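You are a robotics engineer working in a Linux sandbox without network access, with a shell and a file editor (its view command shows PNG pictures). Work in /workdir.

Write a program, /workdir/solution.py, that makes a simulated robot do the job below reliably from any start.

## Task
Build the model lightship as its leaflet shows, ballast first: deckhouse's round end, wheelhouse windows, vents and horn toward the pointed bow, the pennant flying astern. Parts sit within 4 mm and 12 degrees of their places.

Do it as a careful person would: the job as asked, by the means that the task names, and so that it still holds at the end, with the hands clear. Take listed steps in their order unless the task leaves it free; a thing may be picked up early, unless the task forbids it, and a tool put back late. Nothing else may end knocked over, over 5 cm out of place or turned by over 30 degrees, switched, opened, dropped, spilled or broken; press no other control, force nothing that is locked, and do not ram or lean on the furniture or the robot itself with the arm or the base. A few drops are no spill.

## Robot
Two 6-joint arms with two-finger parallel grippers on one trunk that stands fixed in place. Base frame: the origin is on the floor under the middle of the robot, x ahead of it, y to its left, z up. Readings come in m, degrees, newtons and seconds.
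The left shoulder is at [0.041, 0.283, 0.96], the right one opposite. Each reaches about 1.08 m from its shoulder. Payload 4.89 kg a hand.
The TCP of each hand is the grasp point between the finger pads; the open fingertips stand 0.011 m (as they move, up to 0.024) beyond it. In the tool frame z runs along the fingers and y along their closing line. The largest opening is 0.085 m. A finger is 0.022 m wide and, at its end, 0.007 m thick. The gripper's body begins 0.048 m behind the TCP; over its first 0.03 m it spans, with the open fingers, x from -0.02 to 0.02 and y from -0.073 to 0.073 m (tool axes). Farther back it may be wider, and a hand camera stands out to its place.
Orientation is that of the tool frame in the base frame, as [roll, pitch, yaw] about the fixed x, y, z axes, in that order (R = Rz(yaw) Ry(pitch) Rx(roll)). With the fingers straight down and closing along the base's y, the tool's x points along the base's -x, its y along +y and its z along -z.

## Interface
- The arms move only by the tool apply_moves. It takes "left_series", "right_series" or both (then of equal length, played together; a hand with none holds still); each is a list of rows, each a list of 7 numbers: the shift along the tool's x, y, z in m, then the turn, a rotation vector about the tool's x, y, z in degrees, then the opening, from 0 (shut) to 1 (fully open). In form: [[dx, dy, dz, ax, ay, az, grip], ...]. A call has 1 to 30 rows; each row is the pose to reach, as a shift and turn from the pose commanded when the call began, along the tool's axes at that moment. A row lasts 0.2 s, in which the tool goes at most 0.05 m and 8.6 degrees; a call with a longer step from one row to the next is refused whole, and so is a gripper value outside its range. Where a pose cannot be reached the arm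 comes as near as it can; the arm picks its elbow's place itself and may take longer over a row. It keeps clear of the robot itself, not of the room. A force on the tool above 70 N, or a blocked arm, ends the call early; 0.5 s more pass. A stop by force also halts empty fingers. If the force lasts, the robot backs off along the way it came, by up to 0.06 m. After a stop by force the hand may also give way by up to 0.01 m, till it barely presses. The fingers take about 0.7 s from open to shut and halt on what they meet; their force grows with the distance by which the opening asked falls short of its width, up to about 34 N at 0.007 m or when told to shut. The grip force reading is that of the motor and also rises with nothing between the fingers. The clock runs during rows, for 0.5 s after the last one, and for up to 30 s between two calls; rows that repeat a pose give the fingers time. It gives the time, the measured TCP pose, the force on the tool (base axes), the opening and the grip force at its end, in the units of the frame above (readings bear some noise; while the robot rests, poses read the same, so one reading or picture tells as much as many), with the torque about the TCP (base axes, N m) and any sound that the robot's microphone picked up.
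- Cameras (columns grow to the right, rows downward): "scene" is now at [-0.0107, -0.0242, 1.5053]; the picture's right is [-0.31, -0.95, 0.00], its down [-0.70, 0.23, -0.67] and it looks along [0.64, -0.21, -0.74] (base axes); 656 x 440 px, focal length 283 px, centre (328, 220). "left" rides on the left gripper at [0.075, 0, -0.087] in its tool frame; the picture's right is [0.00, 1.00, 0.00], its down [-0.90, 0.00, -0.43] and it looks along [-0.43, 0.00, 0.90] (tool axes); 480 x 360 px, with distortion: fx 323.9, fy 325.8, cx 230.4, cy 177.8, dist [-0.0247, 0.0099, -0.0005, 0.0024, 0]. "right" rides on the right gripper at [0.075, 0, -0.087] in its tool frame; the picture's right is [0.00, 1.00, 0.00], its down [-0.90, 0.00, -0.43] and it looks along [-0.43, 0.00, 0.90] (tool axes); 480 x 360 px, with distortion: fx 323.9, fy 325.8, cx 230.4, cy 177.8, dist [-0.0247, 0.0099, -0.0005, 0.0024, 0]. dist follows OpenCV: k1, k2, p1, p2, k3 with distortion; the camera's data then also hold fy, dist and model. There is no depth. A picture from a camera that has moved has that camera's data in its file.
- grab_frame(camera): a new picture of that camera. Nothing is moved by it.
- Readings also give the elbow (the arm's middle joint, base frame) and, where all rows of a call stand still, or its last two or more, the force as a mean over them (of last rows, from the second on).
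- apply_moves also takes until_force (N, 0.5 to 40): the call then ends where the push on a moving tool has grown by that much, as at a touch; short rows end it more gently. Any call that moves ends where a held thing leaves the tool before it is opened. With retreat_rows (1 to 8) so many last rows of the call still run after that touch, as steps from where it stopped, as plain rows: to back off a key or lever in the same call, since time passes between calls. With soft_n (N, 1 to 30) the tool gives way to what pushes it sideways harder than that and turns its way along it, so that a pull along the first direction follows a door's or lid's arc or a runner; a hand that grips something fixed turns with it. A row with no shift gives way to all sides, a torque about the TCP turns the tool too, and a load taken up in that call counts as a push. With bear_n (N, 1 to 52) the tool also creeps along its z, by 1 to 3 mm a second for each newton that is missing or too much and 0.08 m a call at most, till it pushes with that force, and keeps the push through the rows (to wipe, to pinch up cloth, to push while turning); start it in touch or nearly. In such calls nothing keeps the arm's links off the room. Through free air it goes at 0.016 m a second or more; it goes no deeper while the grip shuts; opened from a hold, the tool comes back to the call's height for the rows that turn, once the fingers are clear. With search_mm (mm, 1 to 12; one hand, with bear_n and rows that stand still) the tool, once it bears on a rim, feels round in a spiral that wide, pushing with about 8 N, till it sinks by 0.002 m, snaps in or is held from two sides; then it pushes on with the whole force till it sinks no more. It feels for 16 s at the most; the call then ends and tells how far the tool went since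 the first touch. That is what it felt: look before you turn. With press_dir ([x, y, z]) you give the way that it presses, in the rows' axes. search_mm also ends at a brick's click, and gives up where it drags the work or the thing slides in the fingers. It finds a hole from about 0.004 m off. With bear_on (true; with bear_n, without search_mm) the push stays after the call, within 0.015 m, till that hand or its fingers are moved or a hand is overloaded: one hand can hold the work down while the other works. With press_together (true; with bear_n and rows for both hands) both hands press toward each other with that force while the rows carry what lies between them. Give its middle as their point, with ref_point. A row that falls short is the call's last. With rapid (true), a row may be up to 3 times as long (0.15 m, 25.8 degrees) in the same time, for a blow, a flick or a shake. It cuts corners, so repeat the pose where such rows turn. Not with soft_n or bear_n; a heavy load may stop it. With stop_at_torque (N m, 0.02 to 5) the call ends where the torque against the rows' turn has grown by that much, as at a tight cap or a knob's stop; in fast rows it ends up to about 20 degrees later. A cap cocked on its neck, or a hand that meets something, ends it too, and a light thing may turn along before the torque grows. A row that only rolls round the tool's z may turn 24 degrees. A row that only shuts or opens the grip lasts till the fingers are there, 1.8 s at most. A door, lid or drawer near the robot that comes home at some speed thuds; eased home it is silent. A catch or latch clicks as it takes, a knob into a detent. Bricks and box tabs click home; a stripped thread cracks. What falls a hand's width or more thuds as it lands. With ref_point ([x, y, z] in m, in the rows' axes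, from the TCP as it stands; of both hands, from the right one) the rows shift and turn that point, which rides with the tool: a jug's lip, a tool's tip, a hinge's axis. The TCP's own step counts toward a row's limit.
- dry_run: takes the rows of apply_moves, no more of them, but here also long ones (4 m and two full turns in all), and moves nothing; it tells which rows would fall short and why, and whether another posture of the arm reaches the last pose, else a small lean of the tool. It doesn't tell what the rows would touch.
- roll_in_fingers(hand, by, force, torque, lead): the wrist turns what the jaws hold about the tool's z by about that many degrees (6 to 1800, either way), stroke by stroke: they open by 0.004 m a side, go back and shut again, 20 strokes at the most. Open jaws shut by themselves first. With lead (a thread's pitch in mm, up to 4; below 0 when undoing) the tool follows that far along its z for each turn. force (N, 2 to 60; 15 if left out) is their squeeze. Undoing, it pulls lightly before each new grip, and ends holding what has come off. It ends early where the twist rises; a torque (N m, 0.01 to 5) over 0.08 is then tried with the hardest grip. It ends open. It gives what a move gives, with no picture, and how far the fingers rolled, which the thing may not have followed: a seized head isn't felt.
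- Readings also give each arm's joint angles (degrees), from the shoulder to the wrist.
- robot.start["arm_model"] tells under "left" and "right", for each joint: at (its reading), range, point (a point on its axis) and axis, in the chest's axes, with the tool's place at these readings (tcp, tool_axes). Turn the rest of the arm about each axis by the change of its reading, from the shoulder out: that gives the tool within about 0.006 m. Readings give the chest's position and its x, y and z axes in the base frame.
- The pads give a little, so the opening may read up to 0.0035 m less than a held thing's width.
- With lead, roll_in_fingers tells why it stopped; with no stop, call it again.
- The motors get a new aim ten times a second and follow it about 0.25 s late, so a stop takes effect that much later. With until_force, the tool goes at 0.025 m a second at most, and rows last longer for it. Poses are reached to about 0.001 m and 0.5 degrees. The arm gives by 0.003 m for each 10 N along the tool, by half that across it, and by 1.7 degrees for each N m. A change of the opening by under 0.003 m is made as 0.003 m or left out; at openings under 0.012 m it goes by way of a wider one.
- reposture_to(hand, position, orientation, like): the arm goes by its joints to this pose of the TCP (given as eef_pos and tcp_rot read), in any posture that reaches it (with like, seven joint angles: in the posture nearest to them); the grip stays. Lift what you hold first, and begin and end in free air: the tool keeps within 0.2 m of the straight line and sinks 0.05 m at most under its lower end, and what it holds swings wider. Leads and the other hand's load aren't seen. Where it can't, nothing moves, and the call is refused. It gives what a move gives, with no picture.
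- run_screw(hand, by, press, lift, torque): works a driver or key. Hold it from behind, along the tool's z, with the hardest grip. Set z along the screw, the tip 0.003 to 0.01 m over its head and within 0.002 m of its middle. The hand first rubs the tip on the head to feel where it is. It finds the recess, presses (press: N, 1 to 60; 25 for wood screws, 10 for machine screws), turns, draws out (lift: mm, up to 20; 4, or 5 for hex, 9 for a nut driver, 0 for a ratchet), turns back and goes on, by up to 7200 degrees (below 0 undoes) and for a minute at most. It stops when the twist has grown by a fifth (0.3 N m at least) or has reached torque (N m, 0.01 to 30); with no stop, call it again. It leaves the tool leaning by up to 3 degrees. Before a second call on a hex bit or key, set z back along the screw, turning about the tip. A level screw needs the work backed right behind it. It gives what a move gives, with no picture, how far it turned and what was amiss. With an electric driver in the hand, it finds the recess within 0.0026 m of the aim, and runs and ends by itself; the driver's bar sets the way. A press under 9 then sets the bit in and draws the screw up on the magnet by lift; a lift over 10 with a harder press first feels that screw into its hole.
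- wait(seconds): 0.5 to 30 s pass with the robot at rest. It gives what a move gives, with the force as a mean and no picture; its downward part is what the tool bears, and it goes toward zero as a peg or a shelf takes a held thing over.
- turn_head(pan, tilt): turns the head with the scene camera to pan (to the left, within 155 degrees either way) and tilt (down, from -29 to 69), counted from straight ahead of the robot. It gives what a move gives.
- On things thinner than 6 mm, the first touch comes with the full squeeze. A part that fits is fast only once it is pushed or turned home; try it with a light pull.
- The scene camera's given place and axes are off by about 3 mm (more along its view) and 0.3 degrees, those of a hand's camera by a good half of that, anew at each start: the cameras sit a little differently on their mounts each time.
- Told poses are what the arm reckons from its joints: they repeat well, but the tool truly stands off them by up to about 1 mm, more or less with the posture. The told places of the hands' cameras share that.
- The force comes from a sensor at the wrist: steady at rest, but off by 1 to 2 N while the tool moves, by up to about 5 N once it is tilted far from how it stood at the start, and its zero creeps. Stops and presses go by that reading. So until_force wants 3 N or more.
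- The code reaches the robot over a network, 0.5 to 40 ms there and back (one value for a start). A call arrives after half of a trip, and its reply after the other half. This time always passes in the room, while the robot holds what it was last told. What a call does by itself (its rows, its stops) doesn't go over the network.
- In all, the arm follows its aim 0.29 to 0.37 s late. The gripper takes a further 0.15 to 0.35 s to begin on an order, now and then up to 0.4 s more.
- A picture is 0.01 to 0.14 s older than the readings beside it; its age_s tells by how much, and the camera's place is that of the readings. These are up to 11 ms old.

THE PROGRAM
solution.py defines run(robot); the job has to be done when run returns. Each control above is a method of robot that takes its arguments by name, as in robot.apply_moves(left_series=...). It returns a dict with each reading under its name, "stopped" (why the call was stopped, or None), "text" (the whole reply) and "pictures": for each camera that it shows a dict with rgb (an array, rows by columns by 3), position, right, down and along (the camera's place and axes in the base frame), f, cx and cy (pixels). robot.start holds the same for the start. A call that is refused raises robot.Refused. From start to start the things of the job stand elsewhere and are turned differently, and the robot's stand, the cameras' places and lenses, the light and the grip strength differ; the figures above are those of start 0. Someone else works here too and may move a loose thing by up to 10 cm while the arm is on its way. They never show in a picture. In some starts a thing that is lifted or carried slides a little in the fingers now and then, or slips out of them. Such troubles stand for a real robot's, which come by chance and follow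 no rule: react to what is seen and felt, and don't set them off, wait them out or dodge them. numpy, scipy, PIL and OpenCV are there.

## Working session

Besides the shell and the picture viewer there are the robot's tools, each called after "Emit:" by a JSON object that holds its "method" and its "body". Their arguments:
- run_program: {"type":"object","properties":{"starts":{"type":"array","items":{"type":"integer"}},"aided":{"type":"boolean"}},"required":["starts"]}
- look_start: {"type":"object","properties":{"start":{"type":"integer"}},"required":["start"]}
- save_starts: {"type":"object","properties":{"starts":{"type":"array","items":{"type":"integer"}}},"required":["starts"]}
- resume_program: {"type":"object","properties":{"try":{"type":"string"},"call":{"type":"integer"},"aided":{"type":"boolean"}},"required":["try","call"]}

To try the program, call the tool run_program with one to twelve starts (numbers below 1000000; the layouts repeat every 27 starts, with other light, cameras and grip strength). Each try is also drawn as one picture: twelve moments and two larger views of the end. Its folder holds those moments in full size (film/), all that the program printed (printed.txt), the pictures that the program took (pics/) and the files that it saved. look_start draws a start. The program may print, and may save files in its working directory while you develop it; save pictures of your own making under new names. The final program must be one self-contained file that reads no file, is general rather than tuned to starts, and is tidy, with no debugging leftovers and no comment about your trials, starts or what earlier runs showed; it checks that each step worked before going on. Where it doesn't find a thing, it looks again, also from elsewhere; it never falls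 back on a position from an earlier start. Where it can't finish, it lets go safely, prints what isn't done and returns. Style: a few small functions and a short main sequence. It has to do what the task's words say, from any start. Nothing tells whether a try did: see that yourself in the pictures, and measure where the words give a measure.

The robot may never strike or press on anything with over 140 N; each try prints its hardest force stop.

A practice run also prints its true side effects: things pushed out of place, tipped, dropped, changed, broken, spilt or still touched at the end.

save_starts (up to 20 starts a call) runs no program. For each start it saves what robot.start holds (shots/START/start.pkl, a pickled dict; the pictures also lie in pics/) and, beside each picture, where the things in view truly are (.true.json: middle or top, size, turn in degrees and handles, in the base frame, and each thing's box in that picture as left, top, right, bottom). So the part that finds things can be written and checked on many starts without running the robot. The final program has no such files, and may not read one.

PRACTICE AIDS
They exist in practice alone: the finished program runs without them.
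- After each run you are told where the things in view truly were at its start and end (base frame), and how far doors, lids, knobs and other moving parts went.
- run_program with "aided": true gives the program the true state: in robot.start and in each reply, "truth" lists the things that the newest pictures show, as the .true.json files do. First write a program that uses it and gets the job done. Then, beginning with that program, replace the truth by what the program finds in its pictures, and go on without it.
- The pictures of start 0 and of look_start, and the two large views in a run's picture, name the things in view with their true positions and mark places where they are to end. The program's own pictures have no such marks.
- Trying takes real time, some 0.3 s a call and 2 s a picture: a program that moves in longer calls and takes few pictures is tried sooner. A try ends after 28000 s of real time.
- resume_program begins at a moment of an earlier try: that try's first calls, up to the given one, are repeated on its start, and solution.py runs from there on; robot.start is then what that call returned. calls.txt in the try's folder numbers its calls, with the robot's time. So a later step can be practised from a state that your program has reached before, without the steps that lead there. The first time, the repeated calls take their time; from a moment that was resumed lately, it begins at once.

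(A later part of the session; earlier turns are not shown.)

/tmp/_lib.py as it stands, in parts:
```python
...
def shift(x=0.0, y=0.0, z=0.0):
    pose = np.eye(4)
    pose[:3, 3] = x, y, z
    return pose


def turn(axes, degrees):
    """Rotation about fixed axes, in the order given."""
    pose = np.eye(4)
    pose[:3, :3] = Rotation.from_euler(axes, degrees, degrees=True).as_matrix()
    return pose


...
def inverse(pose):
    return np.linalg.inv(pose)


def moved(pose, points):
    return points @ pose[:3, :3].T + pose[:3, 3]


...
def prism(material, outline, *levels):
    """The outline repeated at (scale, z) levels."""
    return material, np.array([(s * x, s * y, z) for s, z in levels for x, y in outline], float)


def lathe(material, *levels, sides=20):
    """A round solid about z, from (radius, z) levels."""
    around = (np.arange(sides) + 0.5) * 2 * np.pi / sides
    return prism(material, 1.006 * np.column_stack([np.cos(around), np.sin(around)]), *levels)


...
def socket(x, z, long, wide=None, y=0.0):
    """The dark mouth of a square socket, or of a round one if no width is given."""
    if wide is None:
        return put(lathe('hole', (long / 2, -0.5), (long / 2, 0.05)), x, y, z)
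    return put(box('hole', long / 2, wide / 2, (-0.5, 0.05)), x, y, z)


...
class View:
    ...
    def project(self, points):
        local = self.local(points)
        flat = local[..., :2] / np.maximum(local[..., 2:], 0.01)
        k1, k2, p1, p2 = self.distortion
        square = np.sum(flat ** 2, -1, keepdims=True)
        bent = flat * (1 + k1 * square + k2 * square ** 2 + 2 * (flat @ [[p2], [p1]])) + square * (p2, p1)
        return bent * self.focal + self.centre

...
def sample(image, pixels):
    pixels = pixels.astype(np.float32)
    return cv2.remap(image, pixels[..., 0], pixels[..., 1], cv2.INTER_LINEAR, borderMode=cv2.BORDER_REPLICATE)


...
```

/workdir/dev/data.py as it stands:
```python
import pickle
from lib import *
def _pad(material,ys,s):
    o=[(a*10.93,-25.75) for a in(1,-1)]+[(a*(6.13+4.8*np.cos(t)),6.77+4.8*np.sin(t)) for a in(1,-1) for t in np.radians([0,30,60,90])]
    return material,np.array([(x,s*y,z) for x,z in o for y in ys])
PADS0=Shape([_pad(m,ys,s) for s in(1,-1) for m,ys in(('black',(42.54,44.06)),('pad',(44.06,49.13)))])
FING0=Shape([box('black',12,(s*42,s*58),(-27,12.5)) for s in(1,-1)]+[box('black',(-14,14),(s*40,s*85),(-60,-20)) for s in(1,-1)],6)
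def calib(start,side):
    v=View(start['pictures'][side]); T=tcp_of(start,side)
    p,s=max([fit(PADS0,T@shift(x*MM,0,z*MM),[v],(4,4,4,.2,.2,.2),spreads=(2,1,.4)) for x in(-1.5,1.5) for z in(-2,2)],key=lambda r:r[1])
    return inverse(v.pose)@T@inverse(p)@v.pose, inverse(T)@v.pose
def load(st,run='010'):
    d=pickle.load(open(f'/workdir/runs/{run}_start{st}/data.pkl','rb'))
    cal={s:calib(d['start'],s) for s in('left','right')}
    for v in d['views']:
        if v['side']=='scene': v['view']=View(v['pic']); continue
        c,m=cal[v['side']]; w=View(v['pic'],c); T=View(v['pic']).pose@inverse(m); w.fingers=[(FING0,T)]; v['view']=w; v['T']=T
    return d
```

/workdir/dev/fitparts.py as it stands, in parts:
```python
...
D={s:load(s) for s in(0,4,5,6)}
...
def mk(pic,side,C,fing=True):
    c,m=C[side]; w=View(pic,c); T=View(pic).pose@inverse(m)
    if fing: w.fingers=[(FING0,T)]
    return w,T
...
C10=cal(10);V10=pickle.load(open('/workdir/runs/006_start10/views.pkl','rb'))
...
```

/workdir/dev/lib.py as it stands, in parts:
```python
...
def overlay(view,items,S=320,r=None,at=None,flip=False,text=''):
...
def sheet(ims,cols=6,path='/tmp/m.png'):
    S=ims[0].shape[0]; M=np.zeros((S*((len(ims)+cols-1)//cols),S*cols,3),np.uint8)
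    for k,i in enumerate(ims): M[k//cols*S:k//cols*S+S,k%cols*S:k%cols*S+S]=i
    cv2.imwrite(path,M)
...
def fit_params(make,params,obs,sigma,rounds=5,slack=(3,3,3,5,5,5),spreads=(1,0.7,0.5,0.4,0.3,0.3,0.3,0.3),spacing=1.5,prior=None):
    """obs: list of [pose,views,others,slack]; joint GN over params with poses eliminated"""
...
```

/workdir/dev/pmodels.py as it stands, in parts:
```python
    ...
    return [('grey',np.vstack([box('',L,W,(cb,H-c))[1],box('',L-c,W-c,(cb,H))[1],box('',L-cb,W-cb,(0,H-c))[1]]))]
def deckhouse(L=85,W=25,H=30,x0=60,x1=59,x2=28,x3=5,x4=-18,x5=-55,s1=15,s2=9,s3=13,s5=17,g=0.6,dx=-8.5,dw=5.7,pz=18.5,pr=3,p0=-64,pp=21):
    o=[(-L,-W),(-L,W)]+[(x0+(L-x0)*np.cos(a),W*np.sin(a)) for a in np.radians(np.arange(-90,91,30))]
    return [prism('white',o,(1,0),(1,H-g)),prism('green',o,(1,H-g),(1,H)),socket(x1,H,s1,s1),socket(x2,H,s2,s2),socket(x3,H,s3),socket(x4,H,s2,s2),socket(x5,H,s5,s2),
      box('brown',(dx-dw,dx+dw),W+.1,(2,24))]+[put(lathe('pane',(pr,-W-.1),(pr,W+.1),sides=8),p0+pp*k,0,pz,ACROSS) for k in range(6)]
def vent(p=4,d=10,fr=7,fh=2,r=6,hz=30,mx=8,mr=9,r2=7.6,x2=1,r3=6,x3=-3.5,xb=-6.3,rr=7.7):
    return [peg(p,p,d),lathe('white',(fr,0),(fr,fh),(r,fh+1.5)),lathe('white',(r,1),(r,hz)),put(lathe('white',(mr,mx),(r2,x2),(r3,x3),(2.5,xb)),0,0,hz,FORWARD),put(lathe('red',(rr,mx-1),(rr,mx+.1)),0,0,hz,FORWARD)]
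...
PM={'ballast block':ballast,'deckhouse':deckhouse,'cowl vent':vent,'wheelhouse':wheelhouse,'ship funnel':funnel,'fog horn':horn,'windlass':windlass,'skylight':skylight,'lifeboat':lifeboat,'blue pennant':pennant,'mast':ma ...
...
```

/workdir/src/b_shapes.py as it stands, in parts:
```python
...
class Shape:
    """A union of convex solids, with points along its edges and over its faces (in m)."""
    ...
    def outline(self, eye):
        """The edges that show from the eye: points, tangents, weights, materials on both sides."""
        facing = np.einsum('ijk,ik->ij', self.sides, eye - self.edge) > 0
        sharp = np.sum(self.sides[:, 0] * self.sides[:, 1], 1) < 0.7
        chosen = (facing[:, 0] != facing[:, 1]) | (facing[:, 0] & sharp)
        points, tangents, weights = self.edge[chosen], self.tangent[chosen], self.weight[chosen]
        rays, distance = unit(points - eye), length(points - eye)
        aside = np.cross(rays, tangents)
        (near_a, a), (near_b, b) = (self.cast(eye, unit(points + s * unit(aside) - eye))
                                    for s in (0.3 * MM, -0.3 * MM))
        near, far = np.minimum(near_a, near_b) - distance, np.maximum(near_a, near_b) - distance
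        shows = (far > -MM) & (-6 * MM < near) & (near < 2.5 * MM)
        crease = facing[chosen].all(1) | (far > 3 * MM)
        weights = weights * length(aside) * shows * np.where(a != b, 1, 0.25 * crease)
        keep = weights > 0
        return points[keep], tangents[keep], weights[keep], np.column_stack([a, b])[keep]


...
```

View /tmp/m.png

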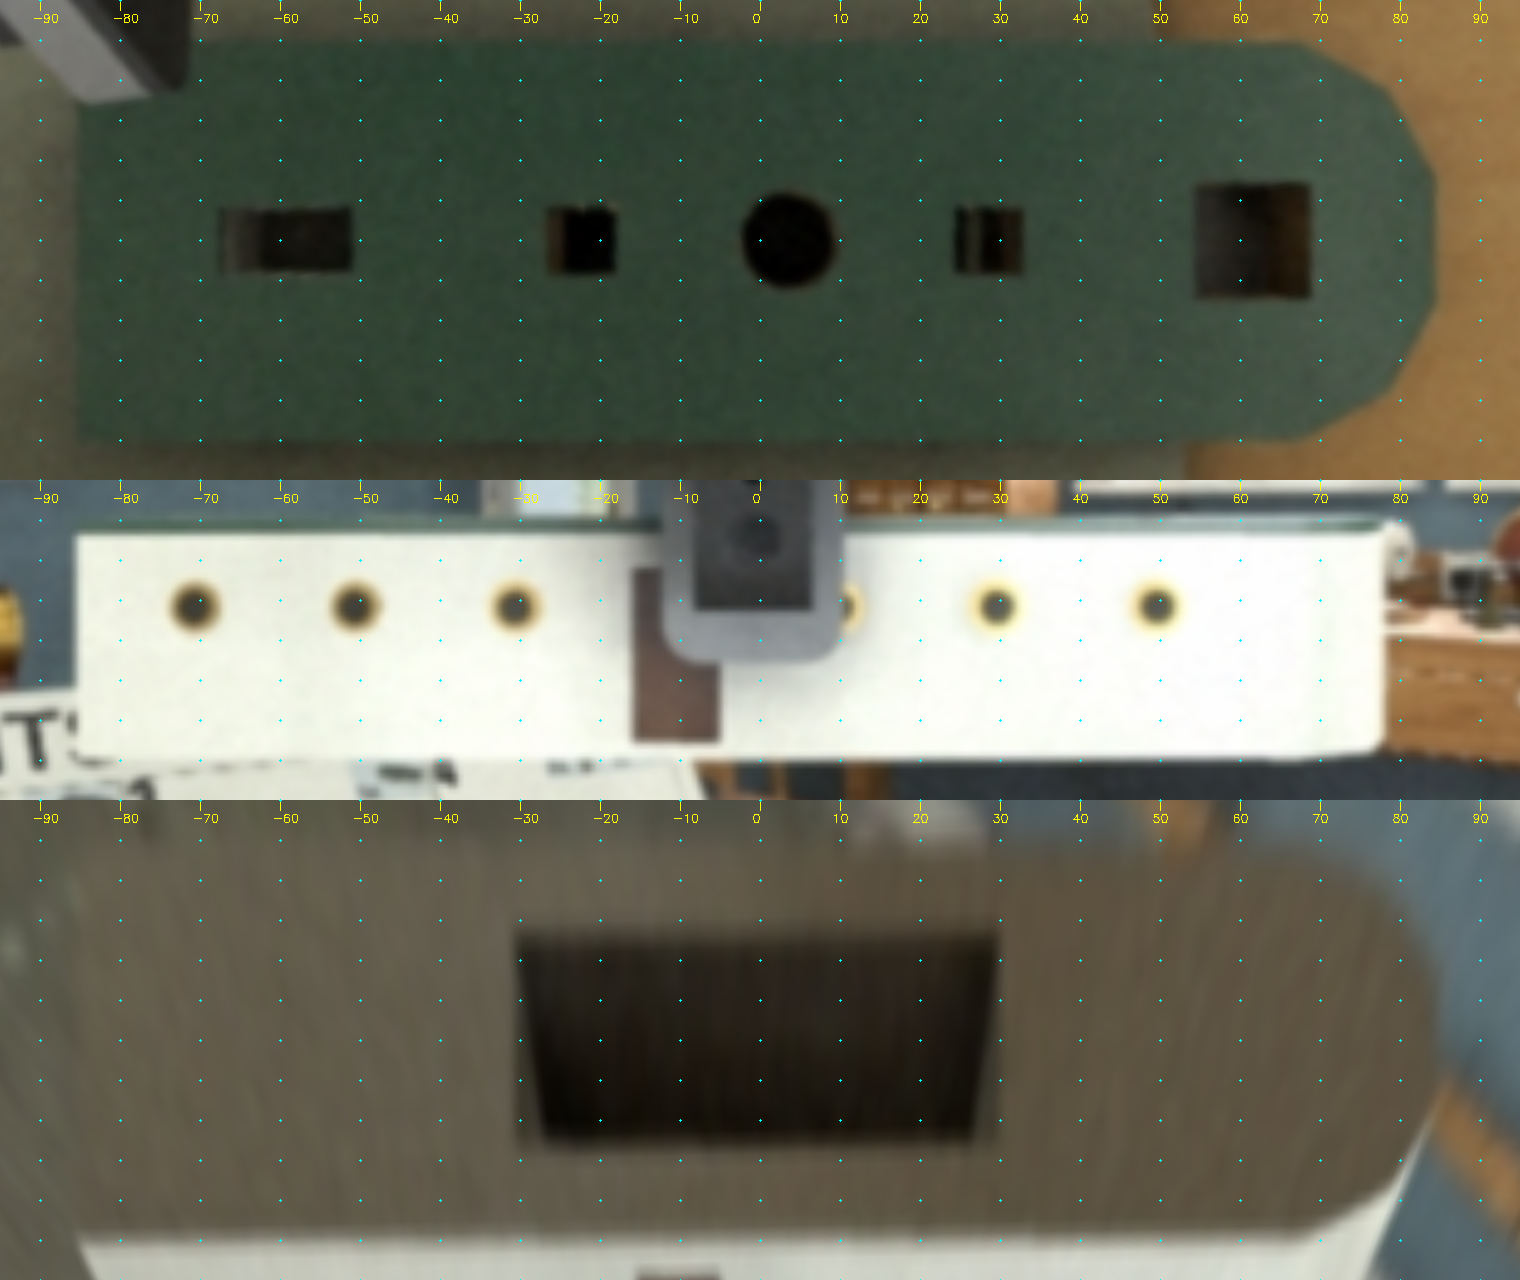

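```bash
cd /workdir && python3 - <<'E'
s=open('dev/pmodels.py').read()
a=s.index('def deckhouse'); b=s.index('def vent')
s=s[:a]+'''def deckhouse(W=25,H=30,xa=68,xb=79,yb=19,yc=8,x1=62,x2=29,x3=4,x4=-22,x5=-59,s1=14.3,s2=8.3,s3=12,s5=16.3,g=1.5,dx=-10,dw=5.5,pz=19,pr=2.5,p0=-70,rx=0):
    o=[(x,s*y) for x,y in((-85,W),(xa,W),(xb,yb),(85,yc)) for s in(1,-1)]
    return [prism('white',o,(1,0),(1,H-g)),prism('green',o,(1,H-g),(1,H)),socket(x1,H,s1,s1),socket(x2,H,s2,s2),socket(x3,H,s3),socket(x4,H,s2,s2),socket(x5,H,s5,s2),
      box('brown',(dx-dw,dx+dw),W+.1,(2,24)),box('hole',(rx-30.2,rx+30.2),13.2,(-.05,.5))]+[put(lathe('pane',(pr,-W-.1),(pr,W+.1),sides=8),p0+20*k,0,pz,ACROSS) for k in (0,1,2,4,5,6)]
'''+s[b:]
open('dev/pmodels.py','w').write(s)
E
python3 dev/fitparts.py deckh,ballast,mast 6
```

```text
ballast block L=30>29.68 W=13>12.77 H=32>31.67 c=1.5>1.2 cb=1.5>0.74 [0.64 0.47 0.61 0.58]
[59.36 25.54 31.67]
deckhouse W=25>25.01 H=30>29.96 xa=68>67.88 xb=79>78.88 yb=19>18.99 yc=8>7.68 x1=62>61.94 x2=29>28.92 x3=4>3.97 x4=-22>-21.91 x5=-59>-58.98 s1=14.3>14.32 s2=8.3>8.31 s3=12>12.07 s5=16.3>16.51 g=1.5>1.89 dx=-10>-10.17 dw=5.5>5.54 pz=19>18.87 pr=2.5>2.97 p0=-70>-70.15 rx=0>-0.16 [0.83 0.81 0.84 0.79 0.83 0.83 0.83]
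[170.    50.22  30.06]
mast p=5>4.95 d=18>16.68 cr=7>6.63 ch=4>3.87 r=6>5.83 r2=5.8>5.48 t0=101>100.7 t1=105>103.75 tr=7.5>7.9 H=115>115.5 pr=4>3.98 [0.77 0.75 0.76 0.76 0.73 0.76 0.79 0.76 0.69 0.74 0.81 0.78 0.74 0.84 0.82 0.8  0.84 0.82 0.84 0.82]
[ 15.7   15.7  132.18]
masthead lantern r=11.5>11.5 h=12>13.58 g=10>10.7 h2=25>25.36 cr=12>11.97 h3=27>26.87 r4=4>4.05 h4=33>32.84 H=37>36.95 r5=2>2.07 s=4.6>4.6 [0.84 0.84 0.83 0.78 0.78 0.78 0.74 0.8  0.07 0.65 0.82 0.82 0.81 0.82 0.84]
[23.79 23.79 36.95]
```

View /tmp/m.png

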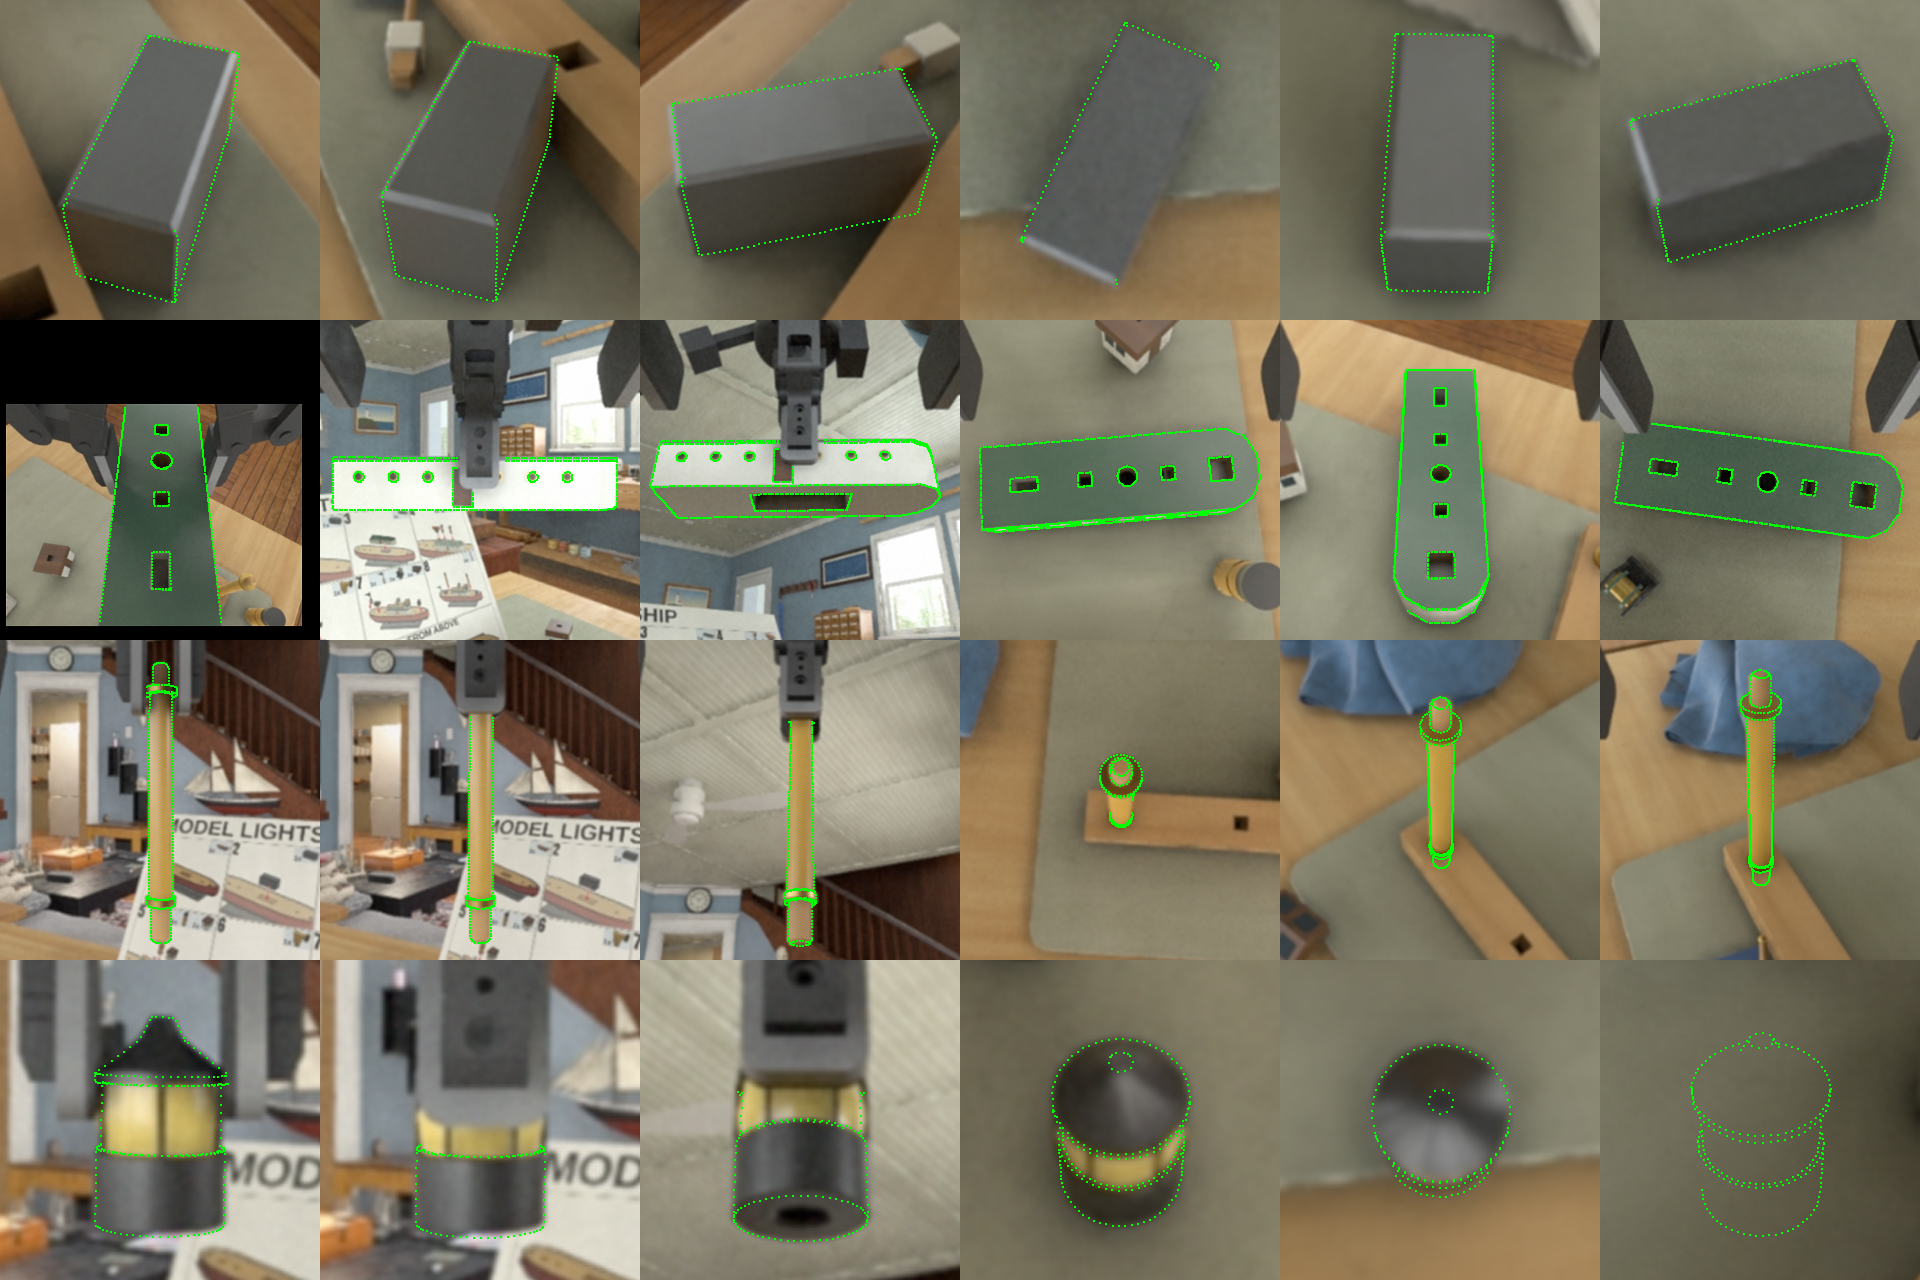

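```bash
cd /workdir && sed -i 's/self.sides\[:, 1\], 1) < 0.7$/self.sides[:, 1], 1) < 0.75/' src/b_shapes.py && cat > /tmp/a.py <<'E'
import sys; sys.path.insert(0,'dev')
from fitparts import *
name='fog horn'; f=PM[name]; P={k:v.default for k,v in inspect.signature(f).parameters.items()}; P.update(d=9,z=16,r=5.5,r2=5.5)
S=Shape(f(**P)); obs=[]
def cands(t): return [shift(*t['centre'])@turn('z',t['yaw']+dy)@R@shift(*-S.middle) for dy in(0,) for R in([turn('y',t['tilt'])] if t['tilt']<80 else [turn('x',90),turn('x',-90),turn('y',-90)])]
for s,d in D.items():
    for t in d['start']['truth']:
        if t['name']==name:
            vs=[v['view'] for v in d['views'] if v['tag']==name]; p,sc=max([fit(S,c,vs,(2,2,2,5,5,5)) for c in cands(t)],key=lambda r:r[1]); print(t,sc); obs.append([p,vs,[],(1.5,1.5,1.5,5,5,5)])
t=[v[0] for v in V10 if v[0]['name']==name][0]; vs=[mk(p,side,C10)[0] for tt,az,el,side,p in V10 if tt['name']==name]
p,sc=max([fit(S,c,vs,(2,2,2,5,5,5)) for c in cands(t)],key=lambda r:r[1]); print(t,sc); obs.append([p,vs,[],(1.5,1.5,1.5,5,5,5)])
Q,sd,sc=fit_params(f,P,obs,1.5,7,spreads=(1,1,.7,.5,.4,.3,.3)); print(Q,sc)
S=Shape(f(**Q)); print((S.high-S.low)*1000)
for o in obs: print(o[0][2,:3],moved(o[0],S.corners)[:,2].min())
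ALL=json.load(open('dev/params.json')); ALL[name]=Q; json.dump(ALL,open('dev/params.json','w'))
sheet([overlay(v,[(S,o[0])],320,flip=True) for o in obs for v in o[1]])
E
python3 /tmp/a.py
```

```text
{'name': 'fog horn', 'centre': [0.717, -0.388, 0.753], 'size': [0.028, 0.018, 0.034], 'yaw': 151.0, 'tilt': 90, 'foot_top_z': [0.743, 0.764]} 0.63113796275728
{'name': 'fog horn', 'centre': [0.652, -0.27, 0.756], 'size': [0.028, 0.018, 0.034], 'yaw': 5.0, 'tilt': 43, 'foot_top_z': [0.734, 0.778]} 0.6883376461383485
{'name': 'fog horn', 'centre': [0.791, -0.158, 0.756], 'size': [0.028, 0.018, 0.034], 'yaw': 60.0, 'tilt': 43, 'foot_top_z': [0.734, 0.778]} 0.5667606436290756
{'name': 'fog horn', 'centre': [0.679, -0.207, 0.756], 'size': [0.028, 0.018, 0.034], 'yaw': -9.0, 'tilt': 43, 'foot_top_z': [0.734, 0.778]} 0.6752359567203741
{'name': 'fog horn', 'centre': [0.536, 0.092, 0.747], 'size': [0.028, 0.018, 0.034], 'yaw': -126.0, 'tilt': 90, 'foot_top_z': [0.737, 0.758]} 0.5865659182248576
{'p': 4.05, 'd': 8.8, 'c': 5.61, 'h': 11.39, 'z': 16.2, 'r': 4.15, 'x0': -8.1, 'x1': 6.23, 'x2': 13.04, 'r2': 4.95, 'x3': 20.09, 'r3': 8.78, 'ri': 8.27} [0.7  0.78 0.6  0.76 0.68]
[28.29 17.45 33.72]
[0.09 1.   0.03] 0.745032128152975
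[-0.69 -0.    0.73] 0.7462693486957327
[-0.69 -0.01  0.72] 0.7454420759206635
[-0.69 -0.    0.72] 0.7456480967463509
[0.13 0.99 0.  ] 0.7403507620222477
```

View /tmp/m.png

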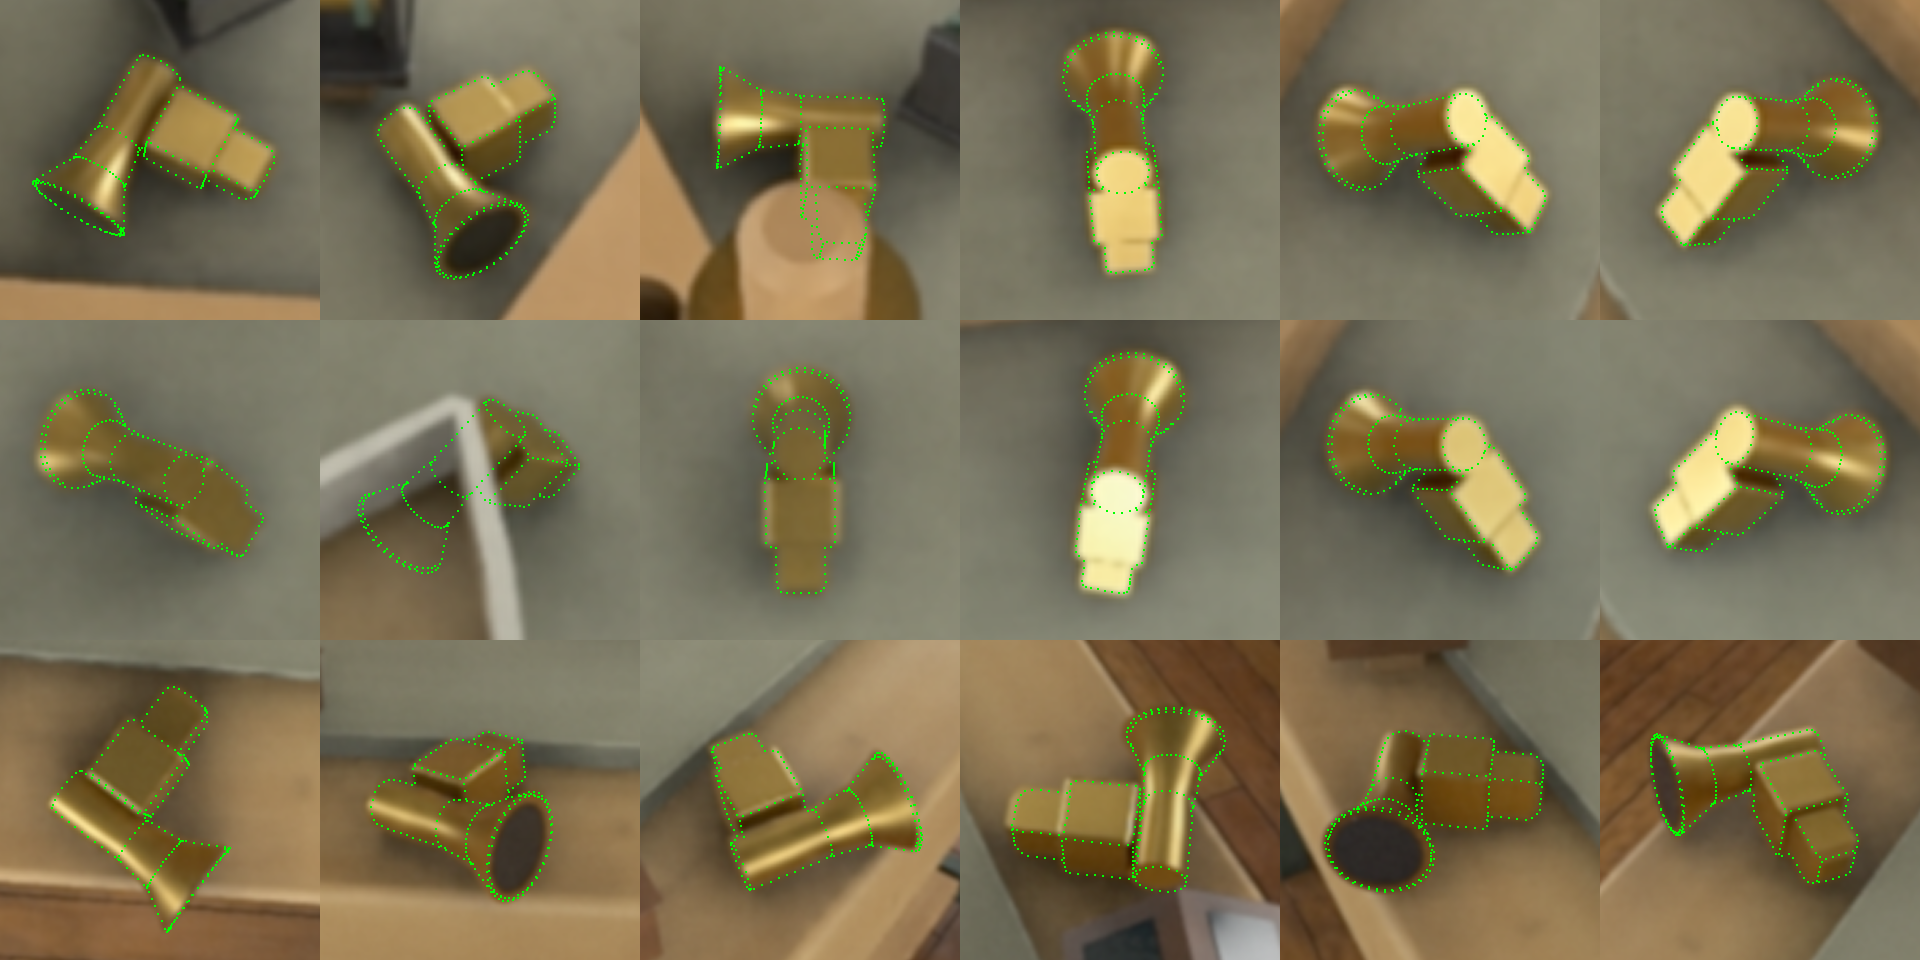

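```bash
cd /workdir && cat > /tmp/a.py <<'E'
import sys; sys.path.insert(0,'dev')
from data import *
Hs=pickle.load(open('/tmp/Hs.pkl','rb')); d=load(4); H=Hs[4]
def rect(v,plane,val,xr,h,k=4):
    a=np.arange(*xr,1/k); b=np.arange(*h,1/k)[::-1]; A,B=np.meshgrid(a,b)
    X=np.dstack([A,B,A*0+val] if plane=='z' else [A,A*0+val,B])*MM
    im=sample(v.image,v.project(moved(H,X)))[...,::-1]; im=np.clip(255*(im/255)**.75,0,255).astype('u1').copy()
    for x in range(-240,241,10):
        q=int((x-xr[0])*k)
        if x%20==0: cv2.putText(im,str(x),(q-12,12),0,.35,(0,255,255))
        for y in range(-100,121,10): cv2.circle(im,(q,int((h[1]-y)*k)),1,(255,255,0) if y else (0,0,255),-1)
    return im
hv=[v['view'] for v in d['views'] if v['tag']=='hull']
for v in hv: print(moved(inverse(H),v.eye)*1000)
L=hv[0] if len(hv)==8 else hv[0]; R=hv[-4]
sv=[v['view'] for v in d['views'] if v['tag']=='survey']
rows=[np.hstack([rect(L,'z',z,(-230,0),(-60,60)),rect(R,'z',z,(0,230),(-60,60))]) for z in(80,91)]
rows+=[np.hstack([rect(sv[3],'y',-50,(-230,0),(-10,100)),rect(sv[9],'y',-50,(0,230),(-10,100))])]
cv2.imwrite('/tmp/m.png',np.vstack(rows))
E
python3 /tmp/a.py; ls runs/00[245]*/pics | head -40
```

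```text
[-118.17  -37.76  299.23]
[-207.54  -31.92  281.57]
[-31.27 -28.42 281.94]
[   1.88 -123.94  262.03]
[120.95 -34.   297.2 ]
[ 35.77 -28.83 280.31]
[206.75 -26.83 279.59]
[   2.03 -121.05  261.1 ]
runs/002_start1/pics:
000_left.json
000_left.png
000_right.json
000_right.png
000_scene.json
000_scene.png

runs/004_start1/pics:
000_left.json
000_left.png
000_right.json
000_right.png
000_scene.json
000_scene.png
001_scene.json
001_scene.png

runs/005_start1/pics:
000_left.json
000_left.png
000_right.json
000_right.png
000_scene.json
000_scene.png
003_right.json
003_right.png
006_right.json
006_right.png
008_right.json
008_right.png
010_right.json
010_right.png
012_right.json
012_right.png
015_right.json
015_right.png
017_right.json
017_right.png
019_right.json
```

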